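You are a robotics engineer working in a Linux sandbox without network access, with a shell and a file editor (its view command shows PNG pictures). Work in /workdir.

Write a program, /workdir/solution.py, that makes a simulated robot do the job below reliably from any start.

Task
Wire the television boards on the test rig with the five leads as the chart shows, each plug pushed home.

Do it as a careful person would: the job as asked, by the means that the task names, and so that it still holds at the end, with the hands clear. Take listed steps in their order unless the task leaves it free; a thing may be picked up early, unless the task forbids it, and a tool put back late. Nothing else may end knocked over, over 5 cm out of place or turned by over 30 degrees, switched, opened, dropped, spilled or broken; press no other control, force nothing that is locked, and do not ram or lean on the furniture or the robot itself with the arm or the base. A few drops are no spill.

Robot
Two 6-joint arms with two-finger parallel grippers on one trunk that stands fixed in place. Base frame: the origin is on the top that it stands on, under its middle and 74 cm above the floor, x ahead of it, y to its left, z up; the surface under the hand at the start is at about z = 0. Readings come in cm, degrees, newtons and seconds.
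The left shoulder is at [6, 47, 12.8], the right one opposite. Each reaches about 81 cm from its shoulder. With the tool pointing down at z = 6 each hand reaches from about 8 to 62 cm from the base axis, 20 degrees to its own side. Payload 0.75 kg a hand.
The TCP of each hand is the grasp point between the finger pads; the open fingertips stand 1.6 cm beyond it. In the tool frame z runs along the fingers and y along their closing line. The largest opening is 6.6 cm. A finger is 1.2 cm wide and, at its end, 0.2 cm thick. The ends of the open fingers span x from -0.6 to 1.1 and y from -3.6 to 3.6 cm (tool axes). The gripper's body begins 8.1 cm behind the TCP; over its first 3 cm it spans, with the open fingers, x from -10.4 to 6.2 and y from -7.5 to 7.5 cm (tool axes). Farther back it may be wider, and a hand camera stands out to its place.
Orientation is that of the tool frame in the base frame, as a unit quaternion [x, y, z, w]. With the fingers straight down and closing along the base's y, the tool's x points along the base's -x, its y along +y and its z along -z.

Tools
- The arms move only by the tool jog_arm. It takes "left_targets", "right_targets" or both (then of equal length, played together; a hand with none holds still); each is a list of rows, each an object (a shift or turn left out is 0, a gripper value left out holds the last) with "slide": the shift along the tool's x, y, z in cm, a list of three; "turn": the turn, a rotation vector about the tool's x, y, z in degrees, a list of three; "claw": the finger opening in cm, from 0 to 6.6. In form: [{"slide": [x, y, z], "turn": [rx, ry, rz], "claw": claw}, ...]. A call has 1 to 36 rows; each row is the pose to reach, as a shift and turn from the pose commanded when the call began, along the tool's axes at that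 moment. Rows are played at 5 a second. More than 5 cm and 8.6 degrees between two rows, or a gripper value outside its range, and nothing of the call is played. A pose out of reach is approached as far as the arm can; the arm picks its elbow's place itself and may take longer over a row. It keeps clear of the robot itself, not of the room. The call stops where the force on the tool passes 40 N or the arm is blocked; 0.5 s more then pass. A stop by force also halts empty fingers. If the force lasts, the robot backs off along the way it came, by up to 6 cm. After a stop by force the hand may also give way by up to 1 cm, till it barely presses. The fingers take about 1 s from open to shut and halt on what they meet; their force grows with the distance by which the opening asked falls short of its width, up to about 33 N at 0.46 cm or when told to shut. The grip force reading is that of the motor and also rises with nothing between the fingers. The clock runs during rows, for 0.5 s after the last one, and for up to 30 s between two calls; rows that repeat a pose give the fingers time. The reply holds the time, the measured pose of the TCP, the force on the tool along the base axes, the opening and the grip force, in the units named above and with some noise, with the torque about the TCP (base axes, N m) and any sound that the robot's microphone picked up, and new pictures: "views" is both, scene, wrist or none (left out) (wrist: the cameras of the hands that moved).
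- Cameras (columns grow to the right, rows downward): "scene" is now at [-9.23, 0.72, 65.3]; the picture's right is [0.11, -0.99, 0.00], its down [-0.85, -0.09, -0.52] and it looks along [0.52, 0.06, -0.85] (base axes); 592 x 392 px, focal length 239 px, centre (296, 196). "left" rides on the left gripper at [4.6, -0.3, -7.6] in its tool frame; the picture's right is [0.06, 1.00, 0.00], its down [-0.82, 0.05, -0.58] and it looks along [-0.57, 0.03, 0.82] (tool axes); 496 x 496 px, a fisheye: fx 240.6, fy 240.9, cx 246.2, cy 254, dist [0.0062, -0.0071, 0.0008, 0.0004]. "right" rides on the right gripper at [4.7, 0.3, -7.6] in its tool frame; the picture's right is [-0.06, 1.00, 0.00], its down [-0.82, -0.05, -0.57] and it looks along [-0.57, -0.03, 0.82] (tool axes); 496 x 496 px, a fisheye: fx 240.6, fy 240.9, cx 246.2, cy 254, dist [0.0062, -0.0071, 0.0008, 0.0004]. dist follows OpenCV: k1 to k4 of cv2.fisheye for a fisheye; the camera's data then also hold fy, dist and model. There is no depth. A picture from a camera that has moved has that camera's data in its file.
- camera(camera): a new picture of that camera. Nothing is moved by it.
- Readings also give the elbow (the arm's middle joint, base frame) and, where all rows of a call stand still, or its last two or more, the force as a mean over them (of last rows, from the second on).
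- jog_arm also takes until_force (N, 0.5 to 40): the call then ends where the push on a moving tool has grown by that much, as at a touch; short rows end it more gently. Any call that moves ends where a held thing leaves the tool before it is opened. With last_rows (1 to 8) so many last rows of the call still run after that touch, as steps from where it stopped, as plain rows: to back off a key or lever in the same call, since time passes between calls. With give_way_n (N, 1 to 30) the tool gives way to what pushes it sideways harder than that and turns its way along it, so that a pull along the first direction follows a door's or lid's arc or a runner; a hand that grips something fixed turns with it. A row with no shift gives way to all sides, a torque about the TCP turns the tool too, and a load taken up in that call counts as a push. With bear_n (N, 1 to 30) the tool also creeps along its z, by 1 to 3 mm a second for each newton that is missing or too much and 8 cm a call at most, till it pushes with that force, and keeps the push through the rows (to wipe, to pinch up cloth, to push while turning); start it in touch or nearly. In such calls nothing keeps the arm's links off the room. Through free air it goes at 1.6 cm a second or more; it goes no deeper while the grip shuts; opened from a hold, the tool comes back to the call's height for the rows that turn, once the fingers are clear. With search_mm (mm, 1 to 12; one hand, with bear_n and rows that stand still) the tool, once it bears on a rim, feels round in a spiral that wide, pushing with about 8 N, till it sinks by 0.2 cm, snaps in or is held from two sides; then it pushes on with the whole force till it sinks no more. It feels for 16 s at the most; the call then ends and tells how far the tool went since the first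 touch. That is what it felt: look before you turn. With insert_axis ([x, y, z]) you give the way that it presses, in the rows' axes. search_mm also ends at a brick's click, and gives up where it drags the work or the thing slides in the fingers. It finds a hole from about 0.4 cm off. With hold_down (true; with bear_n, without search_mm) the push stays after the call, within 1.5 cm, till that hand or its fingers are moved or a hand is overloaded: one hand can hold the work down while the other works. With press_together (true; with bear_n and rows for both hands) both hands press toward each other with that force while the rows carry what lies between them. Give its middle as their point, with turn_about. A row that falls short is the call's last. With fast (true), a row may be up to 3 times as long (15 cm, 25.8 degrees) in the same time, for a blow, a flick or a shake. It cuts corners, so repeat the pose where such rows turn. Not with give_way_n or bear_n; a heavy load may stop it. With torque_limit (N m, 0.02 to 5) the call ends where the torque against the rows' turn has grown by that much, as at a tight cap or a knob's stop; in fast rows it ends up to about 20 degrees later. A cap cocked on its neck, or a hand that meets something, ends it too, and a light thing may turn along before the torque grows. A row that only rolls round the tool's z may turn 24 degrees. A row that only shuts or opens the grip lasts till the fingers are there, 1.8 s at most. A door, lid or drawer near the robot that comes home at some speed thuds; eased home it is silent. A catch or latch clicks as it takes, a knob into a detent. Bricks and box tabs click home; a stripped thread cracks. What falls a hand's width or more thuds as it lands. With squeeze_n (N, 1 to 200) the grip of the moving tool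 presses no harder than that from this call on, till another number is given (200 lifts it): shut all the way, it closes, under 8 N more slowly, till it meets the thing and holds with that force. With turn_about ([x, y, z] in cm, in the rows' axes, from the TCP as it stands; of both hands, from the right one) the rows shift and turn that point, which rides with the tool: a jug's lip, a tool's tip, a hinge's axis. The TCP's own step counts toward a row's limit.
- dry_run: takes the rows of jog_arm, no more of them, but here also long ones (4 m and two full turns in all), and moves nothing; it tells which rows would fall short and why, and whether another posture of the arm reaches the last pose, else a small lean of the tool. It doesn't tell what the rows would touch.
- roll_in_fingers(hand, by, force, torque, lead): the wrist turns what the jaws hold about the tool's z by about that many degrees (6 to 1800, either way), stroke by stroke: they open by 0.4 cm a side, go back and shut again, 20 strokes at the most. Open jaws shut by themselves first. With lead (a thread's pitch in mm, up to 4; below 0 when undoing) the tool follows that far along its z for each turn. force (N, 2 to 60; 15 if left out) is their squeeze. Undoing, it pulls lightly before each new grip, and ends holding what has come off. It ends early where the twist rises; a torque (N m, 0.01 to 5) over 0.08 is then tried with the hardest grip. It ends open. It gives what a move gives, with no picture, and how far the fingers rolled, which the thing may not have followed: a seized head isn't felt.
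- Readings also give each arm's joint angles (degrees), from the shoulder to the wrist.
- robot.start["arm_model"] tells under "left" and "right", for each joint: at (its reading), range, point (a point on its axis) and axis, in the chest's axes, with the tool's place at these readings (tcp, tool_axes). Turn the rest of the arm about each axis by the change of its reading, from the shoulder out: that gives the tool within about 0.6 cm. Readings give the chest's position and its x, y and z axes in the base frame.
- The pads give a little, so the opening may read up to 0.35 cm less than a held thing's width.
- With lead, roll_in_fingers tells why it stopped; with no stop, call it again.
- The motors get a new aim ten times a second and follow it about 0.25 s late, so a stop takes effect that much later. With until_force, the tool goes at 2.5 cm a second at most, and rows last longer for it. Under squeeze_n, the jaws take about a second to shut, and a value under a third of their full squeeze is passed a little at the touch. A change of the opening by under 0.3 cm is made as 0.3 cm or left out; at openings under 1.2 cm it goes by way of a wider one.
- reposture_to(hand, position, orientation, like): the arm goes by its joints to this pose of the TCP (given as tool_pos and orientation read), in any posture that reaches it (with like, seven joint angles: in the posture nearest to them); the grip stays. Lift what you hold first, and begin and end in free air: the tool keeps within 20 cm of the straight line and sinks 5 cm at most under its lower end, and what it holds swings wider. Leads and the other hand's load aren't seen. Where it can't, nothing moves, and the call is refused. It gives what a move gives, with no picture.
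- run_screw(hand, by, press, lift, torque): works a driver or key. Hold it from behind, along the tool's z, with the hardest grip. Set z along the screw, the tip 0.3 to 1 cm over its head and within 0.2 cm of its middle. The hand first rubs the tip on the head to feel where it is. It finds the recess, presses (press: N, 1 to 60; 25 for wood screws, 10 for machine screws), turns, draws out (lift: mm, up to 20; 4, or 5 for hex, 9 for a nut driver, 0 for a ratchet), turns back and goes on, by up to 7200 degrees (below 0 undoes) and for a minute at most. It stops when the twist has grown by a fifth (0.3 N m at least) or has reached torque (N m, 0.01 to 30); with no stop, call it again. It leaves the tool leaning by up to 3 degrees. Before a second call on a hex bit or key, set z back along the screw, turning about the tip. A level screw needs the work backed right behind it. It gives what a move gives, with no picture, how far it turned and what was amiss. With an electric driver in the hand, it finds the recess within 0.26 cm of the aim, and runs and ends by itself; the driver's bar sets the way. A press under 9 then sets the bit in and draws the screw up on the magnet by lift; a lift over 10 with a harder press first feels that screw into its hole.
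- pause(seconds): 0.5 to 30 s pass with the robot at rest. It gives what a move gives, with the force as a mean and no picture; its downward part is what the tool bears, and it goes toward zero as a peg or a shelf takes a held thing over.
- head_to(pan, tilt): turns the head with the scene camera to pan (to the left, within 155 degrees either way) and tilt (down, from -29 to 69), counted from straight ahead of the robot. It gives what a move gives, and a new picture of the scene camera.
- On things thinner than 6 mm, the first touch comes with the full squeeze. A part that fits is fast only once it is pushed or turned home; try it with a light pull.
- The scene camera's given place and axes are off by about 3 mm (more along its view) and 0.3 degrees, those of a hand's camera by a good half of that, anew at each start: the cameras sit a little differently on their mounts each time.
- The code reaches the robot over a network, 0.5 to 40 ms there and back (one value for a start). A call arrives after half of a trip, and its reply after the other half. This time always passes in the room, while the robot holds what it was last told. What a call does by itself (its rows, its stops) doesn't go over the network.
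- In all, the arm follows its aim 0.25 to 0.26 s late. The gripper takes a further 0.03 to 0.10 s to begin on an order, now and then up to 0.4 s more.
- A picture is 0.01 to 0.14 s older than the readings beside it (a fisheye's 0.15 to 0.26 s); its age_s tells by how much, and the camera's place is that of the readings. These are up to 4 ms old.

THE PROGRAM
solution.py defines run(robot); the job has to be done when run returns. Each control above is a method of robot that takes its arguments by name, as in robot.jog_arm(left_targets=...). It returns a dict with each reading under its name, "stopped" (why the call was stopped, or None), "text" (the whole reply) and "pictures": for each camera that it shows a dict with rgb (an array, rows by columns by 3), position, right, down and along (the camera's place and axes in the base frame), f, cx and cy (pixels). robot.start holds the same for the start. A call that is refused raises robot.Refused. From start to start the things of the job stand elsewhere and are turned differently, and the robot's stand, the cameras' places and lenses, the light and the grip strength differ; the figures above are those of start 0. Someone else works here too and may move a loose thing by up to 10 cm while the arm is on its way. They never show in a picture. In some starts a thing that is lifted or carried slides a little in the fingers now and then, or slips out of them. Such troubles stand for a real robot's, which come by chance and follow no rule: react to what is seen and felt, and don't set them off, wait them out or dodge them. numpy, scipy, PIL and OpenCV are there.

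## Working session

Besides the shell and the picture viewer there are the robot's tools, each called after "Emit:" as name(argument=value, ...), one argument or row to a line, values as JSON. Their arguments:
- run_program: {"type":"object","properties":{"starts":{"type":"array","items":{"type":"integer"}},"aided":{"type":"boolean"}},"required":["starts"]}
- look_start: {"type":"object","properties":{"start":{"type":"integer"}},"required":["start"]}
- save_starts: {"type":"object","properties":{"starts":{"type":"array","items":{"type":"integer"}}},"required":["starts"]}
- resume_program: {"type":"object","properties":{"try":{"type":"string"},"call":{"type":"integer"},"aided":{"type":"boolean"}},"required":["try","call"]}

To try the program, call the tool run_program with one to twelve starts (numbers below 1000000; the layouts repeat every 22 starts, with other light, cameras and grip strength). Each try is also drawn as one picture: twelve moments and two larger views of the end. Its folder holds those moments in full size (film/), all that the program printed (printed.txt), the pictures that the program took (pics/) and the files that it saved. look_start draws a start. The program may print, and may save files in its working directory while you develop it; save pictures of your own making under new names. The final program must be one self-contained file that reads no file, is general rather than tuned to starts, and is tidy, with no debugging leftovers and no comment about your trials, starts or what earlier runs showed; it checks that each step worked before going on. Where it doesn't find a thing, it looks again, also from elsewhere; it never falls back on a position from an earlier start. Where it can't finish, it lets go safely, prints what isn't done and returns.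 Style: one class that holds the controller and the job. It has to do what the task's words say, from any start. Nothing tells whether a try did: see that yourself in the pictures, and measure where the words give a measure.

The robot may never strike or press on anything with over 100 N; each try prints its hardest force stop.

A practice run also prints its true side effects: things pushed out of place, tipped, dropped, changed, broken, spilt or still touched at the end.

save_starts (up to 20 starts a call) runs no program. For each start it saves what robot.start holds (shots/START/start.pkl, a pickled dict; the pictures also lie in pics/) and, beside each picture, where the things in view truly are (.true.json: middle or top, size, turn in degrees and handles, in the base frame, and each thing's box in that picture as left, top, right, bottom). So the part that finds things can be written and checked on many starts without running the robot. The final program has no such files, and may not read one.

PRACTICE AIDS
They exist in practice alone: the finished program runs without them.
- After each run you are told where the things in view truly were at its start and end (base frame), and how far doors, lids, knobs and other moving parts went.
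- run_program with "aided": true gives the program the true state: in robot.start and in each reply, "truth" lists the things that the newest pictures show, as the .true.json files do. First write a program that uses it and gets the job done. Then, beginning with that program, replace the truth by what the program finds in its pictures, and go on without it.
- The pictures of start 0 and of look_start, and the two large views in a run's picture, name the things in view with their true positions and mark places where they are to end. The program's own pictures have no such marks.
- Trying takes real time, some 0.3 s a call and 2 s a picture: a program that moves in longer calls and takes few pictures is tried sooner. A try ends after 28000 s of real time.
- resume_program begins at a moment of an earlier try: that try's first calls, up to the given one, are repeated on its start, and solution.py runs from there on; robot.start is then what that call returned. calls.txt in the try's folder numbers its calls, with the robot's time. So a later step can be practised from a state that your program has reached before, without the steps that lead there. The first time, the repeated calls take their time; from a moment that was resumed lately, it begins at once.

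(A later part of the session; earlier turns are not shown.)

```bash
cd /workdir && grep -v '^$' runs/009_start1/printed.txt | cut -c1-200 | head -230
```

```text
[  0] > prepare
[  7] < prepare {'red': [0, 1], 'yellow': [5, 8], 'green': [4, 9], 'blue': [6, 7], 'black': [2, 3]}
[  7] > wire green [4, 9]
[  7]   > survey green [4, 9]
[ 10]     rig left ok 479 0.97 [ 0.72 -0.08 -0.25] [ 1.78 -3.16 -0.3 ] at [-2.18 -1.65 12.19]
[ 10]     spot green 1.54 43 0.98 [-3.26 -1.73  0.48] yaw 11.6 roll 1.3 pitch 1.1
[ 10]     spot green 1.42 52 0.96 [-6.97 15.94  0.48] yaw 10.7 roll 3.0 pitch 1.1
[ 10]   < survey ['[-3.26 -1.73  0.48] yaw 11.6 roll 1.3 pitch 1.1', '[-6.97 15.94  0.48] yaw 10.7 roll 3.0 pitch 1.1']
[ 11]   > pick right green [-3.26 -1.73  0.48] yaw 11.6 roll 1.3 pitch 1.1
[ 11]     > plan_grip right [-3.26 -1.73  0.48] yaw 11.6 roll 0.0 pitch 0.0
[ 12]     < plan_grip [-0.18  0.    1.5 ] yaw -0.0 roll 0.0 pitch -15.0
[ 15]     rig right ok 165 0.97 [ 0.33  0.49 -0.1 ] [ 3.43  3.2  -4.59] at [-4.45 -1.58  7.01]
[ 15]     spot green 1.53 44 1.0 [-3.31 -1.74  0.53] yaw 11.7 roll 1.0 pitch 0.4
[ 18]     rig right ok 82 0.98 [-0.07  0.04 -0.06] [0.07 0.13 0.05] at [-4.15 -1.84  3.67]
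[ 18]     spot green 1.55 42 1.0 [-3.32 -1.74  0.45] yaw 11.3 roll 0.1 pitch 0.0
[ 22]     grip 0.0 1.28 33.2   at [-3.41 -1.81  1.91]
[ 23]     held ok 18 0.9 d [ 0.06 -0.02 -0.03] [-0.   -0.3  -0.27] | [ 0.   -0.02  0.03] yaw -0.3 roll 0.0 pitch 0.4 w 1.28
[ 23]   < pick True
[ 23]   > carry right green 9
[ 25]   < carry True
[ 25]   > insert right green 9
[ 26]     move  F [-2.61, -2.65, 0.26] tip [-1.31  0.11  0.34]  
[ 27]     move  F [-0.32, 0.0, 0.6] tip [-1.38 -0.02  0.08]  
[ 28]     rig right ok 80 1.0 [-0.24 -0.08 -0.02] [-0.17  0.03  0.12] at [ -3.41 -26.25   5.42]
[ 28]     held ok 19 0.95 d [ 0.03  0.   -0.03] [ 0.   -0.27  0.24] | [ 0.04 -0.01 -0.  ] yaw -0.0 roll -0.0 pitch 0.6 w 1.28
[ 29]     move  F [-2.52, -2.61, -0.33] tip [-0.58  0.02  0.16]  
[ 30]     move  F [0.65, 0.44, 1.28] tip [-0.33 -0.1   0.09]  
[ 31]     move  F [-0.68, -0.9, 0.24] tip [-0.53  0.08  0.02]  
[ 32]     rig right ok 78 1.0 [ 0.02 -0.01 -0.02] [-0.03 -0.09 -0.03] at [ -2.33 -26.1    5.38]
[ 33]     move  F [-4.53, -2.88, -0.07] tip [-0.06  0.08 -0.04]  
[ 34]     rig right ok 75 1.0 [-0.03  0.    0.01] [ 0.   -0.06  0.01] at [ -1.91 -26.09   5.35]
[ 34]     > press right 9 [0, 0]
[ 35]       move (4, 0, 0) F [-7.48, -2.83, 0.37] tip [ 0.02  0.06 -0.03]  
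[ 36]       move (8, 0, 0) F [-7.44, -0.04, -3.09] tip [ 0.05  0.07 -0.02]  
[ 37]       move (12, 0, 0) F [-12.83, -0.8, -7.58] tip [ 0.1   0.06 -0.01]  
[ 38]       move (16, 0, 0) F [-11.02, 2.56, -7.75] tip [0.21 0.02 0.03]  
[ 39]       move (20, 0, 0) F [-16.89, 0.43, -4.89] tip [ 0.61 -0.01 -0.03]  snap
[ 40]       move  F [-0.1, -0.22, -4.98] tip [ 0.62 -0.03 -0.02]  
[ 40]     < press True
[ 40]   < insert True
[ 41]   grip 2.5999999999999996 2.58 0.0   at [ -1.29 -26.09   5.35]
[ 43]   > survey green [4, 9]
[ 47]     rig left ok 227 0.99 [0.1  0.04 0.06] [ 0.28  0.16 -0.05] at [-5.89  2.64 12.7 ]
[ 47]     spot green 1.57 38 0.95 [-8.18 -0.32  0.59] yaw 39.3 roll -3.7 pitch 0.2
[ 47]   < survey ['[-8.18 -0.32  0.59] yaw 39.3 roll -3.7 pitch 0.2']
[ 47]   > pick left green [-8.18 -0.32  0.59] yaw 39.3 roll -3.7 pitch 0.2
[ 47]     > plan_grip left [-8.18 -0.32  0.59] yaw 39.3 roll 0.0 pitch 0.0
[ 48]     < plan_grip [-0.18  0.    1.5 ] yaw -0.0 roll 0.0 pitch -15.0
[ 50]     rig left ok 332 0.96 [-0.22  0.04  0.1 ] [-0.41  0.29 -0.23] at [-9.62 -1.43  7.25]
[ 50]     spot green 1.54 44 1.0 [-8.21 -0.32  0.51] yaw 39.3 roll 0.1 pitch 0.3
[ 52]     rig left ok 127 0.98 [-0.07  0.   -0.03] [-0.03  0.06 -0.13] at [-8.81 -0.72  3.8 ]
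[ 52]     spot green 1.57 42 1.0 [-8.21 -0.32  0.54] yaw 39.1 roll 0.5 pitch 0.6
[ 57]     grip 0.0 1.28 33.2   at [-8.29 -0.36  1.96]
[ 58]     held ok 18 0.9 d [ 0.01 -0.01 -0.01] [ 0.12 -0.25 -0.04] | [-0.08 -0.01  0.07] yaw -0.0 roll 0.1 pitch 0.8 w 1.28
[ 58]   < pick True
[ 58]   > carry left green 4
[ 60]   < carry True
[ 60]   > insert left green 4
[ 61]     move  F [-2.7, 2.87, 0.06] tip [-1.45 -0.14  0.43]  
[ 62]     move  F [0.17, -0.44, 1.47] tip [-1.29  0.06  0.1 ]  
[ 63]     rig left ok 180 0.98 [-0.05 -0.04 -0.03] [-0.09  0.01 -0.27] at [-3.05  2.65  5.37]
[ 63]     held ok 15 0.75 d [ 0.02 -0.   -0.01] [ 0.03 -0.14  0.15] | [-0.05 -0.01  0.06] yaw 0.1 roll 0.1 pitch 1.0 w 1.28
[ 64]     move  F [-2.9, 3.37, -0.21] tip [-0.59  0.03  0.11]  
[ 65]     move  F [-2.44, 3.12, 0.16] tip [-0.46 -0.01  0.15]  
[ 66]     move  F [0.09, -0.71, 0.82] tip [-0.6  -0.05 -0.14]  
[ 67]     rig left ok 176 0.97 [ 0.   -0.01 -0.01] [ 0.03 -0.15  0.11] at [-2.31  2.58  5.18]
[ 68]     move  F [-3.82, 3.32, -1.01] tip [-0.13 -0.04  0.  ]  
[ 69]     rig left ok 187 0.97 [ 0.   -0.   -0.01] [ 0.06 -0.07  0.06] at [-1.85  2.58  5.3 ]
[ 69]     > press left 4 [0, 0]
[ 70]       move (4, 0, 0) F [-0.37, -4.08, 0.43] tip [ 0.01 -0.04 -0.01]  
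[ 71]       move (8, 0, 0) F [-4.1, -4.18, 0.11] tip [ 0.06 -0.06 -0.02]  
[ 72]       move (12, 0, 0) F [-13.4, 2.41, -1.25] tip [ 0.15 -0.04 -0.03]  
[ 73]       move (16, 0, 0) F [-16.92, 3.67, -1.2] tip [ 0.32 -0.03 -0.02]  
[ 74]       move (20, 0, 0) F [-18.96, 0.1, -4.08] tip [ 0.67  0.01 -0.04]  snap
[ 75]       move  F [1.84, -3.06, -1.35] tip [ 0.64  0.06 -0.  ]  
[ 75]     < press True
[ 75]   < insert True
[ 76]   grip 2.5999999999999996 2.58 0.1   at [-1.12  2.72  5.27]
[ 78] > wire yellow [5, 8]
[ 78]   > survey yellow [5, 8]
[ 82]     rig right ok 144 0.98 [0.13 0.   0.04] [-0.11  0.21 -0.2 ] at [ -7.75 -21.74  12.77]
[ 82]     spot yellow 1.55 38 0.95 [-14.93 -21.77   0.58] yaw 8.0 roll 0.1 pitch -1.3
[ 82]     spot yellow 1.51 46 0.92 [-13.31 -33.23   0.5 ] yaw 7.7 roll 0.3 pitch -1.0
[ 82]   < survey ['[-14.93 -21.77   0.58] yaw 8.0 roll 0.1 pitch -1.3', '[-13.31 -33.23   0.5 ] yaw 7.7 roll 0.3 pitch -1.0']
[ 82]   > pick right yellow [-14.93 -21.77   0.58] yaw 8.0 roll 0.1 pitch -1.3
[ 82]     > plan_grip right [-14.93 -21.77   0.58] yaw 8.0 roll 0.0 pitch 0.0
[ 83]     < plan_grip [-0.18  0.    1.5 ] yaw -0.0 roll 0.0 pitch -15.0
[ 85]     rig right ok 219 0.98 [-0.1   0.09  0.2 ] [0.13 0.3  0.12] at [-16.38 -21.83   7.7 ]
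[ 85]     spot yellow 1.52 44 1.0 [-14.94 -21.73   0.6 ] yaw 7.7 roll -1.4 pitch -0.4
[ 87]     rig right ok 110 0.94 [-0.09  0.05  0.02] [-0.04  0.21 -0.1 ] at [-15.6  -21.84   3.98]
[ 87]     spot yellow 1.52 42 1.0 [-14.95 -21.69   0.61] yaw 7.3 roll -1.1 pitch -0.1
[ 92]     grip 0.0 1.28 33.1   at [-15.04 -21.8    2.05]
[ 93]     held ok 20 1.0 d [-0.02 -0.02 -0.01] [0.05 1.39 0.03] | [-0.03 -0.02  0.06] yaw 0.0 roll 0.0 pitch -1.7 w 1.28
[ 93]   < pick True
[ 93]   > carry right yellow 5
[ 96]   < carry True
[ 96]   > insert right yellow 5
[ 97]     move  F [-3.03, -5.7, -0.1] tip [-1.41 -0.03 -0.22]  
[ 98]     move  F [-0.59, -1.0, -1.11] tip [-1.43 -0.02  0.13]  
[ 99]     rig right ok 161 0.98 [ 0.04  0.03 -0.05] [-0.02  0.08  0.05] at [-3.2  -2.57  5.39]
[ 99]     held ok 17 0.81 d [-0.03  0.   -0.03] [ 0.01 -0.25 -0.03] | [-0.06 -0.02  0.03] yaw -0.0 roll 0.1 pitch -1.5 w 1.28
[100]     move  F [-4.07, -7.55, -0.6] tip [-0.5  -0.   -0.31]  
[101]     move  F [3.82, 6.63, 0.37] tip [-0.38 -0.06 -0.42]  
[102]     move  F [2.68, 4.6, -1.17] tip [-0.63  0.07 -0.27]  
[103]     rig right ok 140 0.98 [ 0.    0.01 -0.01] [-0.1  -0.07 -0.06] at [-2.4  -2.52  5.07]
[104]     move  F [-4.29, -6.18, -0.67] tip [-0.04 -0.02  0.21]  
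[105]     rig right ok 152 0.96 [-0.   -0.01 -0.01] [-0.   -0.11  0.06] at [-1.81 -2.63  5.54]
[106]     move  F [4.85, 8.33, -0.39] tip [-0.46 -0.02 -0.51]  
[107]     move  F [0.54, 0.61, -2.43] tip [-0.39 -0.18 -0.31]  
[108]     move  F [-3.07, -3.23, 0.09] tip [-0.05  0.07  0.54]  
[109]     rig right ok 178 0.95 [0.01 0.01 0.  ] [ 0.09 -0.03 -0.13] at [-1.82 -2.52  5.88]
[110]     move  F [3.69, 7.55, 0.18] tip [-0.34  0.14  0.12]  
[111]     move  F [4.66, 8.69, -0.24] tip [-0.31 -0.05 -0.4 ]  
[112]     move  F [-4.03, -5.78, -1.08] tip [-0.05 -0.03  0.43]  
[113]     rig right ok 165 0.95 [ 0.   -0.01 -0.  ] [-0.02 -0.01  0.01] at [-1.82 -2.65  5.77]
[114]     move  F [3.73, 7.35, -0.09] tip [-0.13 -0.05  0.19]  
[115]     move  F [4.14, 7.63, -0.12] tip [-0.34 -0.01 -0.01]  
[116]     move  F [-4.92, -6.98, -3.93] tip [-0.13 -0.12 -0.04]  
[117]     rig right ok 132 0.95 [-0.02  0.01 -0.01] [ 0.01 -0.03 -0.04] at [-1.93 -2.7   5.3 ]
[117]     > press right 5 [0, 0]
[118]       move (4, 0, 0) F [-4.81, -2.42, -3.55] tip [-0.16 -0.12 -0.05]  
[119]       move (8, 0, 0) F [-6.14, 2.76, -0.31] tip [-0.05 -0.2  -0.03]  
[120]       move (12, 0, 0) F [-13.87, -4.85, -2.12] tip [-0.05 -0.22  0.09]  
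[121]       move (16, 0, 0) F [-19.91, -6.0, -0.78] tip [-0.05 -0.19  0.09]  
[122]       move (20, 0, 0) F [-24.75, -9.07, -0.7] tip [-0.04 -0.24  0.11] stopped in row 4 (right hand): the arm was blocked; the commanded pose is now the measured one 
[123]       move  F [-2.49, -5.17, -1.11] tip [-0.05 -0.24  0.13]  
[123]     < press FAILED
[124]     move  F [4.51, 8.93, -0.43] tip [-1.61  0.08 -0.85]  
[125]     move  F [1.63, 3.41, -2.0] tip [-1.51 -0.25 -0.86]  
[126]     move  F [2.85, 5.26, -1.36] tip [-1.32  0.04 -0.62]  
[126]     GO FAILED [ 0.07  0.05 -0.62] None
[127]     rig right ok 144 0.98 [0.01 0.01 0.04] [-0.05  0.13  0.13] at [-3.09 -2.53  4.75]
[127]     held ok 21 1.0 d [-0.01  0.   -0.  ] [ 0.11  0.5  -0.13] | [-0.07 -0.02  0.03] yaw -0.1 roll 0.2 pitch -2.0 w 1.28
[128]     move  F [-2.45, -3.84, -0.07] tip [-0.24 -0.18 -0.02]  
[129]     move  F [1.39, 2.66, -0.02] tip [-0.58  0.15 -0.  ]  
[130]     move  F [3.76, 7.24, -0.29] tip [-0.49 -0.14 -0.62]  
[130]     GO FAILED [ 0.02 -0.13 -0.61] None
[131]     rig right ok 130 0.98 [-0.02  0.03 -0.03] [ 0.03  0.06 -0.12] at [-2.29 -2.69  4.7 ]
[132]     move  F [-4.17, -7.39, -1.02] tip [-0.16  0.01 -0.12]  
[133]     rig right ok 127 0.95 [ 0.02 -0.01  0.  ] [-0.01 -0.07 -0.03] at [-1.92 -2.6   5.23]
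[134]     move  F [3.69, 6.26, -0.24] tip [-0.45  0.07 -0.41]  
[135]     move  F [-0.44, -0.55, -2.1] tip [-0.24 -0.22 -0.35]  
[136]     move  F [-3.62, -6.57, -1.19] tip [-0.14 -0.08 -0.1 ]  
[137]     rig right ok 131 0.96 [-0.01 -0.01 -0.01] [-0.09 -0.02  0.05] at [-1.92 -2.68  5.25]
[138]     move  F [3.11, 6.0, 0.21] tip [-0.42  0.09 -0.22]  
[139]     move  F [4.19, 8.17, -0.12] tip [-0.45 -0.19 -0.7 ]  
[139]     GO FAILED [-0.13 -0.19 -0.68] None
[140]     move  F [-5.56, -8.87, -3.71] tip [-0.1  -0.05 -0.1 ]  
[141]     rig right ok 129 0.95 [-0.01  0.02 -0.01] [ 0.08 -0.04 -0.02] at [-1.89 -2.6   5.24]
[142]     move  F [4.31, 8.54, -0.13] tip [-0.44  0.17 -0.45]  
[143]     move  F [3.11, 6.33, -1.0] tip [-0.27 -0.23 -0.45]  
[144]     move  F [-3.01, -3.82, -3.13] tip [-0.18  0.08 -0.08]  
[145]     rig right ok 136 0.96 [ 0.02 -0.01 -0.  ] [-0.04 -0.1   0.07] at [-1.93 -2.51  5.27]
[145]     > press right 5 [0, 0]
[146]       move (4, 0, 0) F [0.03, 8.6, 0.74] tip [ 0.05  0.06 -0.12]  
[147]       move (8, 0, 0) F [-8.89, -3.22, -2.37] tip [ 0.09  0.04 -0.11]  
[148]       move (12, 0, 0) F [-13.92, -5.94, -4.03] tip [ 0.11  0.01 -0.12]  
[149]       move (16, 0, 0) F [-11.02, 7.47, -2.32] tip [ 0.29 -0.   -0.12]  
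[150]       move (20, 0, 0) F [-20.76, -4.03, -5.73] tip [ 0.66 -0.04 -0.09] stopped in row 4 (right hand): the arm was blocked; the commanded pose is now the measured one snap
[151]       move  F [-1.04, -2.71, -1.82] tip [ 0.66 -0.04 -0.09]  
[151]     < press True
[151]   < insert True
[152]   grip 2.5999999999999996 2.58 0.0   at [-1.16 -2.67  5.25]
[155]   > survey yellow [5, 8]
[158]     rig right ok 148 1.0 [ 0.12 -0.05  0.  ] [-0.03  0.3   0.07] at [ -5.91 -20.31  12.73]
[158]     spot yellow 1.56 38 0.95 [-12.15 -23.12   0.6 ] yaw -62.8 roll -3.3 pitch 1.0
[158]   < survey ['[-12.15 -23.12   0.6 ] yaw -62.8 roll -3.3 pitch 1.0']
[158]   > pick right yellow [-12.15 -23.12   0.6 ] yaw -62.8 roll -3.3 pitch 1.0
[158]     > plan_grip right [-12.15 -23.12   0.6 ] yaw -62.8 roll 0.0 pitch 0.0
[159]     < plan_grip [-0.18  0.    1.5 ] yaw -0.0 roll 0.0 pitch -15.0
[161]     rig right ok 66 0.99 [ 0.01 -0.01  0.03] [-0.11  0.1  -0.06] at [-12.85 -21.69   7.52]
[161]     spot yellow 1.54 44 1.0 [-12.19 -23.09   0.52] yaw -62.9 roll -0.5 pitch -0.6
[163]     rig right BAD 12 1.0 [0. 0. 0.] [0. 0. 0.] at [-12.38 -22.39   3.98]
[163]     spot yellow 1.51 42 1.0 [-12.15 -23.08   0.53] yaw -63.0 roll -1.0 pitch -0.8
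[166]     grip 0.0 1.28 33.1   at [-12.23 -22.96   1.9 ]
[167]     held ok 19 1.0 d [ 0.11 -0.02  0.05] [-0.09 -0.78  0.37] | [ 0.1  -0.02  0.03] yaw 0.4 roll -0.1 pitch 0.1 w 1.28
[167]   < pick True
[167]   > carry right yellow 8
[169]   < carry True
[169]   > insert right yellow 8
[170]     move  F [-2.39, -2.76, 0.18] tip [-1.34 -0.01 -0.06]  
[171]     rig right ok 68 1.0 [ 0.01 -0.03 -0.06] [-0.05  0.19  0.18] at [ -3.22 -20.38   5.23]
[171]     held ok 18 1.0 d [-0.01 -0.    0.02] [-0.02  0.49 -0.18] | [ 0.09 -0.03  0.05] yaw 0.2 roll -0.1 pitch -0.4 w 1.28
[172]     move  F [-2.64, -2.67, 0.02] tip [-0.53  0.01 -0.04]  
[173]     rig right ok 80 1.0 [-0. -0.  0.] [ 0.02 -0.09  0.03] at [ -2.41 -20.32   5.3 ]
[174]     move  F [-3.76, -3.26, -0.21] tip [-0.02 -0.01 -0.11]  
[175]     rig right ok 90 1.0 [-0.01 -0.01 -0.02] [ 0.07 -0.04 -0.02] at [ -1.91 -20.35   5.2 ]
[176]     move  F [2.71, 2.55, -1.22] tip [-0.4  -0.02 -0.34]  
[177]     move  F [0.25, 0.2, -2.84] tip [-0.38 -0.13 -0.18]  
[178]     move  F [-4.78, -4.02, -2.89] tip [-0.02  0.05 -0.09]  
[179]     rig right ok 88 0.99 [ 0. -0. -0.] [ 0.   -0.04  0.  ] at [ -1.91 -20.29   5.23]
[180]     move  F [2.97, 3.78, -0.94] tip [-0.28  0.12 -0.04]  
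[181]     move  F [1.95, 2.77, -1.59] tip [-0.47 -0.13 -0.12]  
[182]     move  F [-5.23, -4.25, 0.05] tip [0.08 0.14 0.15]  
[183]     rig right ok 95 0.99 [-0.03  0.03 -0.02] [ 0.02 -0.03  0.12] at [ -1.85 -20.17   5.44]
[184]     move  F [3.04, 3.3, -1.36] tip [-0.38  0.04 -0.13]  
[185]     move  F [-0.06, 0.67, -2.43] tip [-0.16 -0.13 -0.02]  
[186]     move  F [-3.08, -3.11, -0.16] tip [0.04 0.15 0.26]  
[187]     rig right ok 101 1.0 [ 0.02 -0.03 -0.01] [-0.   -0.01 -0.09] at [ -1.84 -20.22   5.58]
[188]     move  F [3.08, 3.84, -1.18] tip [-0.23  0.09  0.  ]  
[189]     move  F [-1.32, -1.15, -1.44] tip [-0.36  0.04 -0.03]  
[189]     > press right 8 [0, 0]
[190]       move (4, 0, 0) F [-2.72, -1.44, -2.9] tip [ 0.06 -0.37  0.1 ]  
[191]       move (8, 0, 0) F [-13.59, -6.35, 0.47] tip [ 0.06 -0.17  0.08]  
[192]       move (12, 0, 0) F [-10.9, -0.57, -2.6] tip [ 0.25 -0.03 -0.02]  
[193]       move (16, 0, 0) F [-15.88, -1.58, -4.32] tip [ 0.28 -0.01 -0.02]  
[194]       move (20, 0, 0) F [-17.69, -0.47, -6.4] tip [ 0.68 -0.02 -0.04]  snap
[195]       move  F [1.43, 1.89, -4.86] tip [ 0.73 -0.06 -0.04]  
[195]     < press True
[195]   < insert True
[196]   grip 2.5999999999999996 2.58 0.1   at [ -1.25 -20.38   5.28]
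[198] > wire blue [6, 7]
[198]   > survey blue [6, 7]
[201]     rig right ok 283 0.97 [0.08 0.03 0.06] [-0.16  0.11 -0.2 ] at [ -3.03 -10.21  13.36]
[201]     spot blue 1.59 49 1.0 [ -3.66 -10.26   0.43] yaw -7.0 roll 0.5 pitch 0.5
[201]     spot blue 1.59 47 0.96 [ -4.46 -16.71   0.47] yaw -7.7 roll -2.4 pitch -0.7
[201]   < survey ['[ -3.66 -10.26   0.43] yaw -7.0 roll 0.5 pitch 0.5', '[ -4.46 -16.71   0.47] yaw -7.7 roll -2.4 pitch -0.7']
[201]   > pick right blue [ -3.66 -10.26   0.43] yaw -7.0 roll 0.5 pitch 0.5
[201]     > plan_grip right [ -3.66 -10.26   0.43] yaw -7.0 roll 0.0 pitch 0.0
[202]     < plan_grip [-0.18  0.    1.5 ] yaw -0.0 roll 0.0 pitch -15.0
[204]     rig right ok 177 1.0 [-0.01  0.05  0.04] [-0.07  0.08  0.02] at [-5.28 -9.92  7.3 ]
[204]     spot blue 1.59 49 1.0 [ -3.69 -10.25   0.44] yaw -7.3 roll -0.9 pitch -0.3
[204]     spot blue 1.34 40 0.93 [ -4.46 -16.74   0.41] yaw -6.6 roll 1.1 pitch -0.1
[206]     rig right ok 46 0.94 [-0.05  0.03 -0.03] [ 0.02  0.03 -0.05] at [ -4.14 -10.22   3.68]
[206]     spot blue 1.59 47 1.0 [ -3.71 -10.22   0.45] yaw -7.6 roll -0.7 pitch -0.7
[209]     grip 0.0 1.57 33.6   at [ -3.85 -10.22   1.88]
[210]     held ok 25 1.0 d [ 0.12 -0.02 -0.01] [-0.06 -1.11  0.13] | [ 0.08 -0.02 -0.02] yaw 0.1 roll -0.1 pitch 0.3 w 1.57
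[210]   < pick True
[210]   > carry right blue 6
[212]   < carry True
```

View /workdir/runs/009_start1/film.png

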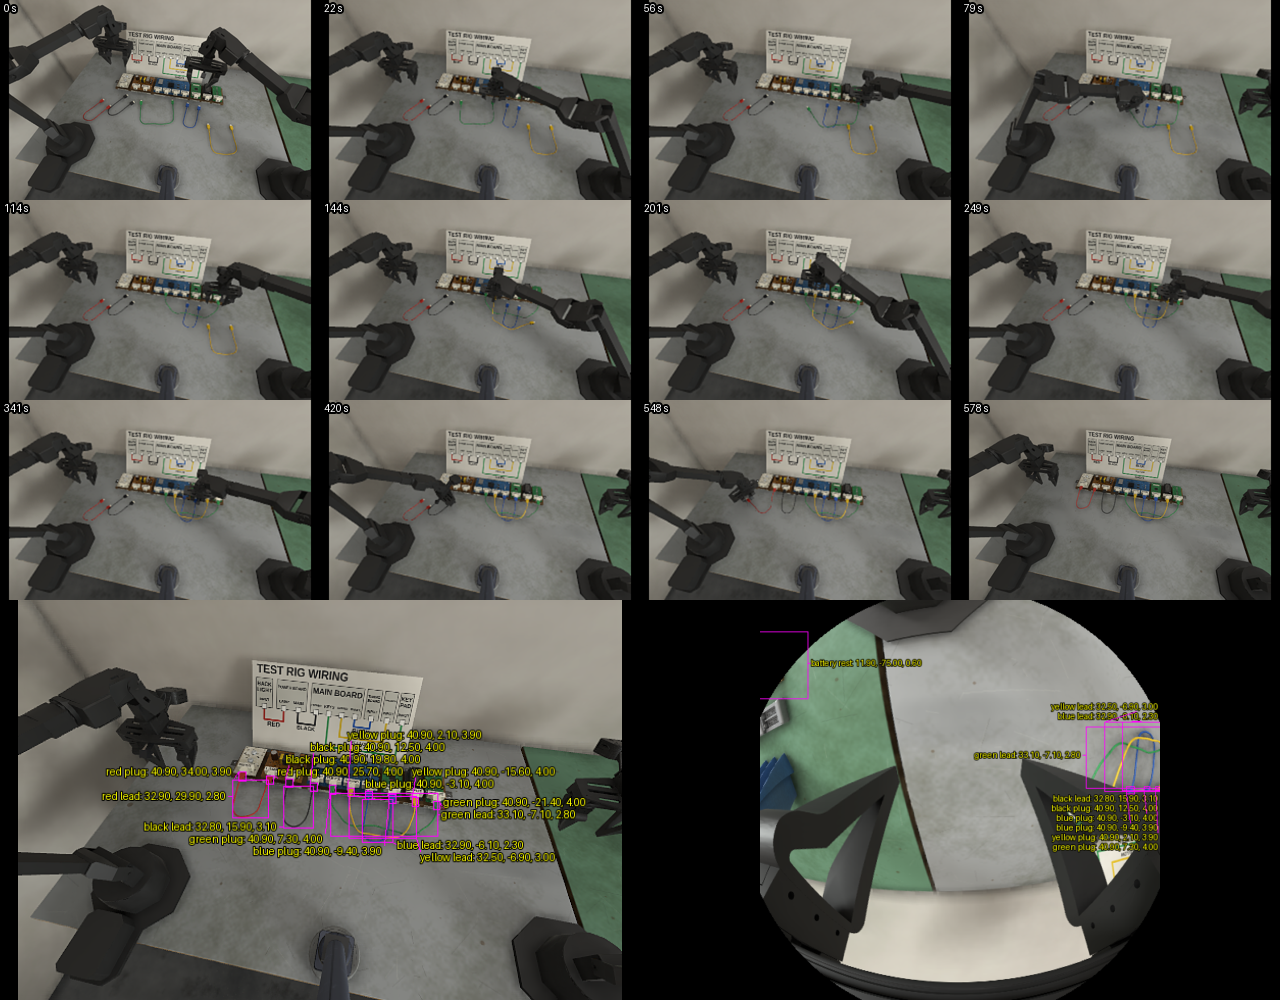

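```bash
cd /workdir; grep -v '^$' runs/009_start1/printed.txt | cut -c1-160 | tail -n +231 | grep -v 'rig .* ok' | head -220
```

```text
[212]   > insert right blue 6
[213]     move  F [-2.97, -4.89, 0.04] tip [-1.22  0.15  0.06]  
[214]     move  F [2.21, 3.49, -0.43] tip [-1.48 -0.12 -0.19]  
[215]     move  F [0.17, 0.97, -0.91] tip [-1.32  0.13  0.05]  
[216]     held ok 20 0.8 d [ 0.03 -0.   -0.02] [-0.12 -0.26  0.17] | [ 0.11 -0.02 -0.04] yaw 0.3 roll -0.2 pitch 0.6 w 1.57
[217]     move  F [-3.27, -5.19, -0.46] tip [-0.52 -0.06  0.04]  
[219]     move  F [-3.73, -5.31, -0.65] tip [-0.06  0.04 -0.06]  
[220]     > press right 6 [0, 0]
[221]       move (4, 0, 0) F [-2.33, 2.76, -3.66] tip [ 0.07 -0.01 -0.07]  
[222]       move (8, 0, 0) F [-10.9, -5.24, -1.62] tip [ 0.16 -0.04 -0.07]  
[223]       move (12, 0, 0) F [-15.28, -4.81, -0.79] tip [ 0.2  -0.03 -0.07]  
[224]       move (16, 0, 0) F [-17.38, -4.1, -1.98] tip [ 0.36  0.01 -0.1 ]  
[225]       move (20, 0, 0) F [-19.53, -0.67, -2.18] tip [ 0.7  -0.   -0.11]  snap
[226]       move  F [-3.66, -5.74, -2.41] tip [ 0.73 -0.05 -0.08]  
[226]     < press True
[226]   < insert True
[227]   grip 2.9 2.87 0.0   at [-1.11 -7.84  5.37]
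[229]   > survey blue [6, 7]
[232]     spot blue 1.57 48 0.98 [ -4.18 -16.71   0.46] yaw -18.4 roll -0.5 pitch -0.4
[232]   < survey ['[ -4.18 -16.71   0.46] yaw -18.4 roll -0.5 pitch -0.4']
[232]   > pick right blue [ -4.18 -16.71   0.46] yaw -18.4 roll -0.5 pitch -0.4
[232]     > plan_grip right [ -4.18 -16.71   0.46] yaw -18.4 roll 0.0 pitch 0.0
[233]     < plan_grip [-0.18  0.    1.5 ] yaw -0.0 roll 0.0 pitch -15.0
[235]     spot blue 1.56 49 1.0 [ -4.19 -16.71   0.46] yaw -18.4 roll -0.6 pitch -0.9
[237]     spot blue 1.55 47 1.0 [ -4.2  -16.7    0.48] yaw -18.6 roll -1.0 pitch -0.9
[240]     grip 0.0 1.57 32.7   at [ -4.39 -16.55   1.88]
[241]     held ok 22 0.96 d [ 0.07 -0.02 -0.03] [-0.19 -0.99 -0.17] | [ 0.14 -0.02  0.05] yaw -0.2 roll -0.2 pitch 0.4 w 1.57
[241]   < pick True
[241]   > carry right blue 7
[243]   < carry True
[243]   > insert right blue 7
[244]     move  F [-2.52, -3.69, 0.32] tip [-1.22  0.06 -0.02]  
[245]     held ok 18 0.78 d [ 0.05 -0.   -0.02] [ 0.1   2.32 -0.08] | [ 0.19 -0.02  0.03] yaw -0.2 roll -0.1 pitch -1.9 w 1.57
[246]     move  F [0.66, 0.45, 1.37] tip [-0.58  0.02 -0.07]  
[248]     move  F [-2.9, -4.02, 0.04] tip [-0.08 -0.2  -0.07]  
[250]     move  F [3.04, 4.4, -0.58] tip [-0.49 -0.07 -0.39]  
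[251]     move  F [0.5, 1.23, -2.44] tip [-0.42 -0.07 -0.26]  
[252]     move  F [-3.28, -3.93, -0.52] tip [-0.01 -0.15  0.13]  
[254]     move  F [2.57, 4.04, -0.67] tip [-0.33 -0.01  0.  ]  
[255]     move  F [-3.7, -4.14, 0.13] tip [0.02 0.06 0.14]  
[257]     move  F [2.71, 4.19, -0.34] tip [-0.35 -0.02 -0.11]  
[258]     move  F [0.18, -0.26, -2.29] tip [-0.27  0.03  0.02]  
[259]     move  F [-3.64, -4.14, -0.59] tip [-0.   -0.14  0.14]  
[261]     move  F [2.94, 4.05, -0.72] tip [-0.27 -0.05 -0.07]  
[261]     > press right 7 [0, 0]
[262]       move (4, 0, 0) F [-3.12, -0.22, -0.6] tip [-0.01 -0.26 -0.08]  
[263]       move (8, 0, 0) F [-11.08, -4.2, -1.35] tip [-0.01 -0.25 -0.06]  
[264]       move (12, 0, 0) F [-18.16, -7.06, -0.33] tip [-0.01 -0.22 -0.06]  
[265]       move (16, 0, 0) F [-21.9, -6.81, 0.22] tip [-0.06 -0.19 -0.04]  
[266]       move (20, 0, 0) F [-24.78, -5.32, 0.23] tip [-0.06 -0.17 -0.05]  
[267]       move  F [-2.27, -2.9, -1.02] tip [-0.03 -0.12  0.16]  
[267]     < press FAILED
[268]     move  F [3.24, 4.94, -0.8] tip [-1.49  0.21 -0.13]  
[269]     move  F [2.6, 4.01, -1.29] tip [-1.38 -0.12 -0.07]  
[270]     held ok 20 0.87 d [-0.05 -0.    0.01] [ 0.13 -2.54 -0.45] | [ 0.14 -0.03  0.04] yaw -0.7 roll 0.0 pitch 0.7 w 1.57
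[271]     move  F [-2.76, -4.14, -0.52] tip [-0.58 -0.03  0.27]  
[272]     move  F [-2.27, -3.28, 0.01] tip [-0.47 -0.11  0.12]  
[273]     move  F [-1.76, -2.48, 0.45] tip [-0.5   0.16  0.08]  
[275]     move  F [-3.65, -4.24, -0.11] tip [-0.12 -0.03 -0.1 ]  
[277]     move  F [2.61, 3.82, -0.39] tip [-0.32 -0.02 -0.28]  
[278]     move  F [2.0, 2.96, -1.56] tip [-0.32 -0.03 -0.27]  
[279]     move  F [-3.31, -3.03, -1.63] tip [-0.05 -0.19 -0.07]  
[281]     move  F [3.39, 4.89, -0.66] tip [-0.28 -0.09 -0.09]  
[282]     move  F [3.33, 5.12, -0.64] tip [-0.37 -0.03 -0.12]  
[283]     move  F [-4.64, -4.39, -0.88] tip [-0.07 -0.09  0.3 ]  
[285]     move  F [2.48, 3.54, 0.15] tip [-0.36  0.05  0.01]  
[286]     move  F [-3.91, -3.92, -0.81] tip [-0.03 -0.17  0.2 ]  
[288]     move  F [3.42, 4.28, -0.58] tip [-0.27 -0.08 -0.06]  
[289]     move  F [1.0, 1.34, -1.91] tip [-0.38 -0.02 -0.1 ]  
[289]     > press right 7 [0, 0]
[290]       move (4, 0, 0) F [-2.65, 0.18, -2.92] tip [-0.05 -0.21  0.02]  
[291]       move (8, 0, 0) F [-10.55, -4.13, -1.0] tip [-0.07 -0.25  0.12]  
[292]       move (12, 0, 0) F [-17.44, -6.07, 0.62] tip [-0.07 -0.23  0.12]  
[293]       move (16, 0, 0) F [-21.05, -5.65, 2.65] tip [-0.08 -0.21  0.11]  
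[294]       move (20, 0, 0) F [-25.46, -6.45, -0.15] tip [-0.08 -0.17  0.11]  
[295]       move  F [0.56, 2.42, -1.31] tip [-0.06 -0.22  0.13]  
[295]     < press FAILED
[296]     move  F [3.63, 4.82, -0.51] tip [-1.24 -0.19  0.07]  
[297]     move  F [-1.58, -1.97, -0.51] tip [-1.42  0.    0.17]  
[298]     held ok 18 0.78 d [ 0.    0.   -0.02] [-0.01  0.45  0.07] | [ 0.15 -0.02  0.02] yaw -0.6 roll 0.0 pitch 0.2 w 1.57
[299]     move  F [-2.51, -3.49, 0.23] tip [-0.35 -0.08  0.45]  
[300]     move  F [-2.08, -3.21, 0.26] tip [-0.66  0.09  0.22]  
[301]     move  F [-1.88, -2.53, 0.09] tip [-0.23 -0.08  0.22]  
[303]     move  F [-2.79, -4.23, -0.27] tip [-0.1  -0.08  0.11]  
[304]     > press right 7 [0, 0.1]
[305]       move (4, 0, 0) F [-7.9, -4.89, 0.57] tip [-0.04 -0.09  0.09]  
[306]       move (8, 0, 0) F [-11.54, -3.9, 0.68] tip [-0.05 -0.06  0.08]  
[307]       move (12, 0, 0) F [-11.35, 2.32, 2.79] tip [-0.04 -0.06  0.06]  
[308]       move (16, 0, 0) F [-17.22, -2.45, -0.9] tip [-0.06 -0.05  0.06]  
[309]       move (20, 0, 0) F [-17.08, 5.09, -2.71] tip [-0.05 -0.05  0.06]  
[310]       move  F [0.33, 1.25, -0.23] tip [-0.04 -0.1   0.08]  
[310]     < press FAILED
[311]     move  F [3.32, 5.03, -1.15] tip [-1.57 -0.09 -0.54]  
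[312]     move  F [0.22, 1.06, -2.52] tip [-1.56 -0.1  -0.28]  
[313]     move  F [-0.52, -0.44, -1.55] tip [-1.46  0.01 -0.12]  
[314]     held ok 23 1.0 d [0.01 0.   0.  ] [-0.05 -0.87  0.21] | [ 0.15 -0.02  0.02] yaw -0.4 roll -0.0 pitch 1.1 w 1.57
[315]     move  F [-2.9, -3.98, -0.56] tip [-0.43 -0.09  0.24]  
[316]     move  F [-0.29, -0.25, 1.38] tip [-0.51  0.11 -0.02]  
[317]     move  F [0.31, 0.6, 0.22] tip [-0.49  0.07 -0.06]  
[319]     move  F [-3.45, -4.11, -0.18] tip [-0.12  0.06 -0.08]  
[320]     > press right 7 [0, -0.1]
[321]       move (4, 0, 0) F [-1.27, 3.05, 0.94] tip [-0.01  0.03 -0.13]  
[322]       move (8, 0, 0) F [-9.08, -1.68, -1.12] tip [ 0.06  0.03 -0.11]  
[323]       move (12, 0, 0) F [-13.56, -3.37, 0.33] tip [ 0.22  0.01 -0.11]  
[324]       move (16, 0, 0) F [-16.88, -3.17, -1.11] tip [ 0.29  0.   -0.11]  
[325]       move (20, 0, 0) F [-18.57, -0.57, -2.72] tip [ 0.62  0.02 -0.11]  snap
[326]       move  F [-0.77, -2.16, -1.65] tip [ 0.65 -0.02 -0.1 ]  
[326]     < press True
[326]   < insert True
[327]   grip 2.9 2.87 0.0   at [ -1.33 -14.14   5.27]
[329] > wire black [2, 3]
[329]   > survey black [2, 3]
[333]     spot black 1.45 55 1.0 [-4.45 26.29  0.51] yaw -36.9 roll 4.5 pitch -1.1
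[333]     spot black 1.4 63 0.94 [-8.32 21.13  0.59] yaw -38.1 roll 1.7 pitch 0.8
[333]   < survey ['[-4.45 26.29  0.51] yaw -36.9 roll 4.5 pitch -1.1', '[-8.32 21.13  0.59] yaw -38.1 roll 1.7 pitch 0.8']
[333]   > pick left black [-8.32 21.13  0.59] yaw -38.1 roll 1.7 pitch 0.8
[333]     > plan_grip left [-8.32 21.13  0.59] yaw -38.1 roll 0.0 pitch 0.0
[334]     < plan_grip [-0.18  0.    1.5 ] yaw -0.0 roll 0.0 pitch -15.0
[336]     spot black 1.48 49 1.0 [-8.35 21.07  0.53] yaw -37.4 roll -2.5 pitch -1.3
[336]     spot black 1.19 47 1.0 [-4.39 26.33  0.4 ] yaw -37.0 roll -3.2 pitch -1.0
[338]     spot black 1.5 46 1.0 [-8.34 21.07  0.54] yaw -37.4 roll -2.5 pitch -1.0
[341]     grip 0.0 1.59 32.8   at [-8.7  20.95  1.97]
[342]     held ok 23 1.0 d [ 0.09 -0.01  0.01] [-0.24 -0.51 -0.96] | [ 0.14 -0.01  0.04] yaw -1.0 roll -0.3 pitch -0.5 w 1.59
[342]   < pick True
[342]   > carry left black 3
[344]   < carry True
[344]   > insert left black 3
[345]     move  F [-2.14, 2.54, 0.39] tip [-1.48 -0.08 -0.18]  
[346]     move  F [-0.04, -0.47, -1.99] tip [-1.43  0.05 -0.09]  
[347]     held ok 22 0.96 d [-0.    0.01 -0.01] [-0.13 -0.68 -0.17] | [ 0.14 -0.01  0.04] yaw -1.1 roll -0.4 pitch 0.2 w 1.59
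[348]     move  F [-2.8, 2.55, -0.17] tip [-0.53  0.11 -0.18]  
[349]     move  F [-0.79, 0.98, -2.01] tip [-0.43 -0.07  0.07]  
[350]     move  F [2.84, -3.22, -0.39] tip [-0.6   0.23 -0.33]  
[352]     move  F [-2.2, 2.2, -0.5] tip [-0.09  0.03 -0.07]  
[353]     > press left 3 [0, 0]
[354]       move (4, 0, 0) F [0.11, -3.63, -0.36] tip [ 0.09  0.01 -0.09]  
[355]       move (8, 0, 0) F [-7.79, 1.38, -2.89] tip [ 0.14  0.02 -0.09]  
[356]       move (12, 0, 0) F [-12.33, 1.58, 0.59] tip [ 0.24  0.03 -0.1 ]  
[357]       move (16, 0, 0) F [-14.84, 0.18, -3.28] tip [ 0.32  0.01 -0.1 ]  
[358]       move (20, 0, 0) F [-17.79, 0.51, -3.04] tip [ 0.43 -0.03 -0.12]  
[359]       move (24, 0, 0) F [-23.46, 0.48, -4.03] tip [ 0.82 -0.02 -0.14]  snap
[360]       move  F [2.71, -3.44, -1.76] tip [ 0.76  0.05 -0.1 ]  
[360]     < press True
[360]   < insert True
[361]   grip 2.9 2.87 0.1   at [-1.26  7.92  5.18]
[363]   > survey black [2, 3]
[366]     spot black 1.48 49 1.0 [-6.67 20.28  0.5 ] yaw 43.4 roll 1.3 pitch 0.2
[366]   < survey ['[-6.67 20.28  0.5 ] yaw 43.4 roll 1.3 pitch 0.2']
[366]   > pick left black [-6.67 20.28  0.5 ] yaw 43.4 roll 1.3 pitch 0.2
[366]     > plan_grip left [-6.67 20.28  0.5 ] yaw 43.4 roll 0.0 pitch 0.0
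[367]     < plan_grip [-0.18  0.    1.5 ] yaw -0.0 roll 0.0 pitch -15.0
[369]     spot black 1.48 49 1.0 [-6.73 20.24  0.54] yaw 42.7 roll 0.7 pitch 0.6
[371]     spot black 1.55 47 1.0 [-6.68 20.28  0.48] yaw 42.6 roll 0.3 pitch 0.8
[374]     grip 0.0 1.59 32.9   at [-6.71 20.11  1.97]
[375]     held ok 25 1.0 d [ 0.03  0.01 -0.02] [ 0.22 -0.38 -0.35] | [ 0.08  0.01 -0.04] yaw -0.4 roll 0.2 pitch 1.1 w 1.59
[375]   < pick True
[375]   > carry left black 2
[377]   < carry True
[377]   > insert left black 2
[378]     move  F [-2.25, 2.04, 0.23] tip [-1.27  0.08 -0.01]  
[379]     held ok 23 0.92 d [ 0.03 -0.   -0.03] [0.16 1.05 0.08] | [ 0.11  0.01 -0.07] yaw -0.3 roll 0.4 pitch 0.1 w 1.59
[380]     move  F [-2.16, 2.19, 0.27] tip [-0.42  0.08 -0.02]  
[382]     move  F [-2.67, 2.15, -0.22] tip [-0.09 -0.04 -0.05]  
[384]     move  F [3.03, -2.85, -0.92] tip [-0.38 -0.01 -0.26]  
[385]     move  F [0.57, -0.47, -2.45] tip [-0.35 -0.04 -0.09]  
[386]     move  F [-5.6, 3.04, 0.13] tip [ 0.02 -0.12  0.05]  
[387]     > press left 2 [0, 0]
[388]       move (4, 0, 0) F [-6.18, 1.38, -0.7] tip [ 0.02 -0.05 -0.02]  
[389]       move (8, 0, 0) F [-7.56, 0.32, -3.65] tip [ 0.14 -0.01 -0.05]  
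[390]       move (12, 0, 0) F [-12.12, 0.93, -3.04] tip [ 0.2  -0.   -0.05]  
[391]       move (16, 0, 0) F [-15.11, 1.06, -3.92] tip [ 0.32  0.01 -0.03]  
[392]       move (20, 0, 0) F [-17.04, 0.43, -5.7] tip [ 0.74  0.   -0.06]  snap
[393]       move  F [-1.34, 0.59, 0.87] tip [ 0.72  0.05 -0.04]  
[393]     < press True
[393]   < insert True
[394]   grip 2.9 2.87 0.0   at [-1.19 15.18  5.38]
[396] > wire red [0, 1]
[396]   > survey red [0, 1]
[399]     spot red 1.6 49 0.98 [-10.17  38.72   0.47] yaw -31.8 roll -4.3 pitch 0.2
[399]     spot red 1.6 39 0.98 [-13.54  33.09   0.59] yaw -31.3 roll -0.7 pitch -0.2
[399]   < survey ['[-10.17  38.72   0.47] yaw -31.8 roll -4.3 pitch 0.2', '[-13.54  33.09   0.59] yaw -31.3 roll -0.7 pitch -0.2']
[399]   > pick left red [-13.54  33.09   0.59] yaw -31.3 roll -0.7 pitch -0.2
[399]     > plan_grip left [-13.54  33.09   0.59] yaw -31.3 roll 0.0 pitch 0.0
[400]     < plan_grip [-0.18  0.    1.5 ] yaw -0.0 roll 0.0 pitch -15.0
[402]     spot red 1.58 44 1.0 [-13.55  33.01   0.6 ] yaw -31.1 roll -1.7 pitch -0.8
[402]     spot red 1.08 43 1.0 [-10.09  38.72   0.46] yaw -31.7 roll -5.1 pitch -0.0
[404]     spot red 1.56 42 1.0 [-13.59  33.07   0.69] yaw -31.0 roll -0.7 pitch -0.9
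[407]     grip 0.0 1.28 33.1   at [-13.69  33.15   2.16]
[408]     held ok 20 1.0 d [ 0.01 -0.02  0.02] [-0.14 -0.8  -0.1 ] | [-0.04 -0.02  0.04] yaw -0.1 roll -0.1 pitch -0.2 w 1.28
[408]   < pick True
[408]   > carry left red 1
[410]   < carry True
[410]   > insert left red 1
[411]     move  F [-2.81, 1.32, 0.44] tip [-1.35 -0.03 -0.02]  
[412]     held ok 20 1.0 d [0.02 0.01 0.01] [-0.11  1.76  0.28] | [-0.03 -0.01  0.05] yaw 0.2 roll -0.3 pitch -2.0 w 1.28
[413]     move  F [-2.04, 1.48, 0.78] tip [-0.33 -0.09  0.11]  
[414]     move  F [3.21, -1.87, -0.97] tip [-0.72 -0.02 -0.17]  
[415]     move  F [0.09, 0.06, -1.88] tip [-0.33  0.04  0.13]  
[417]     move  F [-3.55, 1.74, 1.61] tip [-0.14 -0.05 -0.13]  
[419]     move  F [2.96, -1.71, -1.14] tip [-0.31  0.03 -0.23]  
[420]     move  F [3.27, -2.24, -0.73] tip [-0.39  0.05 -0.03]  
[421]     move  F [-4.68, 1.98, -0.24] tip [-0.04  0.08 -0.04]  
[422]     > press left 1 [0, 0]
[423]       move (4, 0, 0) F [-6.32, 2.3, -4.56] tip [ 0.01  0.13 -0.02]  
[424]       move (8, 0, 0) F [-10.19, 3.43, -2.99] tip [ 0.11  0.04 -0.03]  
[425]       move (12, 0, 0) F [-7.06, -1.74, -5.44] tip [ 0.21  0.03 -0.02]  
[426]       move (16, 0, 0) F [-15.46, 0.89, -5.41] tip [ 0.3   0.01 -0.04]  
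[427]       move (20, 0, 0) F [-15.15, -1.42, -7.62] tip [ 0.68  0.05 -0.05]  snap
[428]       move  F [1.54, -1.51, -0.58] tip [ 0.67  0.09 -0.04]  
[428]     < press True
[428]   < insert True
[429]   grip 2.5999999999999996 2.58 0.1   at [-1.12 21.19  5.29]
[431]   > survey red [0, 1]
[434]     spot red 1.56 44 1.0 [-8.93 35.19  0.52] yaw 57.9 roll 0.3 pitch 0.0
[434]   < survey ['[-8.93 35.19  0.52] yaw 57.9 roll 0.3 pitch 0.0']
[434]   > pick left red [-8.93 35.19  0.52] yaw 57.9 roll 0.3 pitch 0.0
[434]     > plan_grip left [-8.93 35.19  0.52] yaw 57.9 roll 0.0 pitch 0.0
[435]     < plan_grip [-0.18  0.    1.5 ] yaw -0.0 roll 0.0 pitch -15.0
[438]     spot red 1.52 44 1.0 [-8.95 35.15  0.55] yaw 57.7 roll 0.2 pitch -2.3
[440]     spot red 1.55 42 1.0 [-8.94 35.11  0.57] yaw 57.6 roll 0.9 pitch -2.5
```

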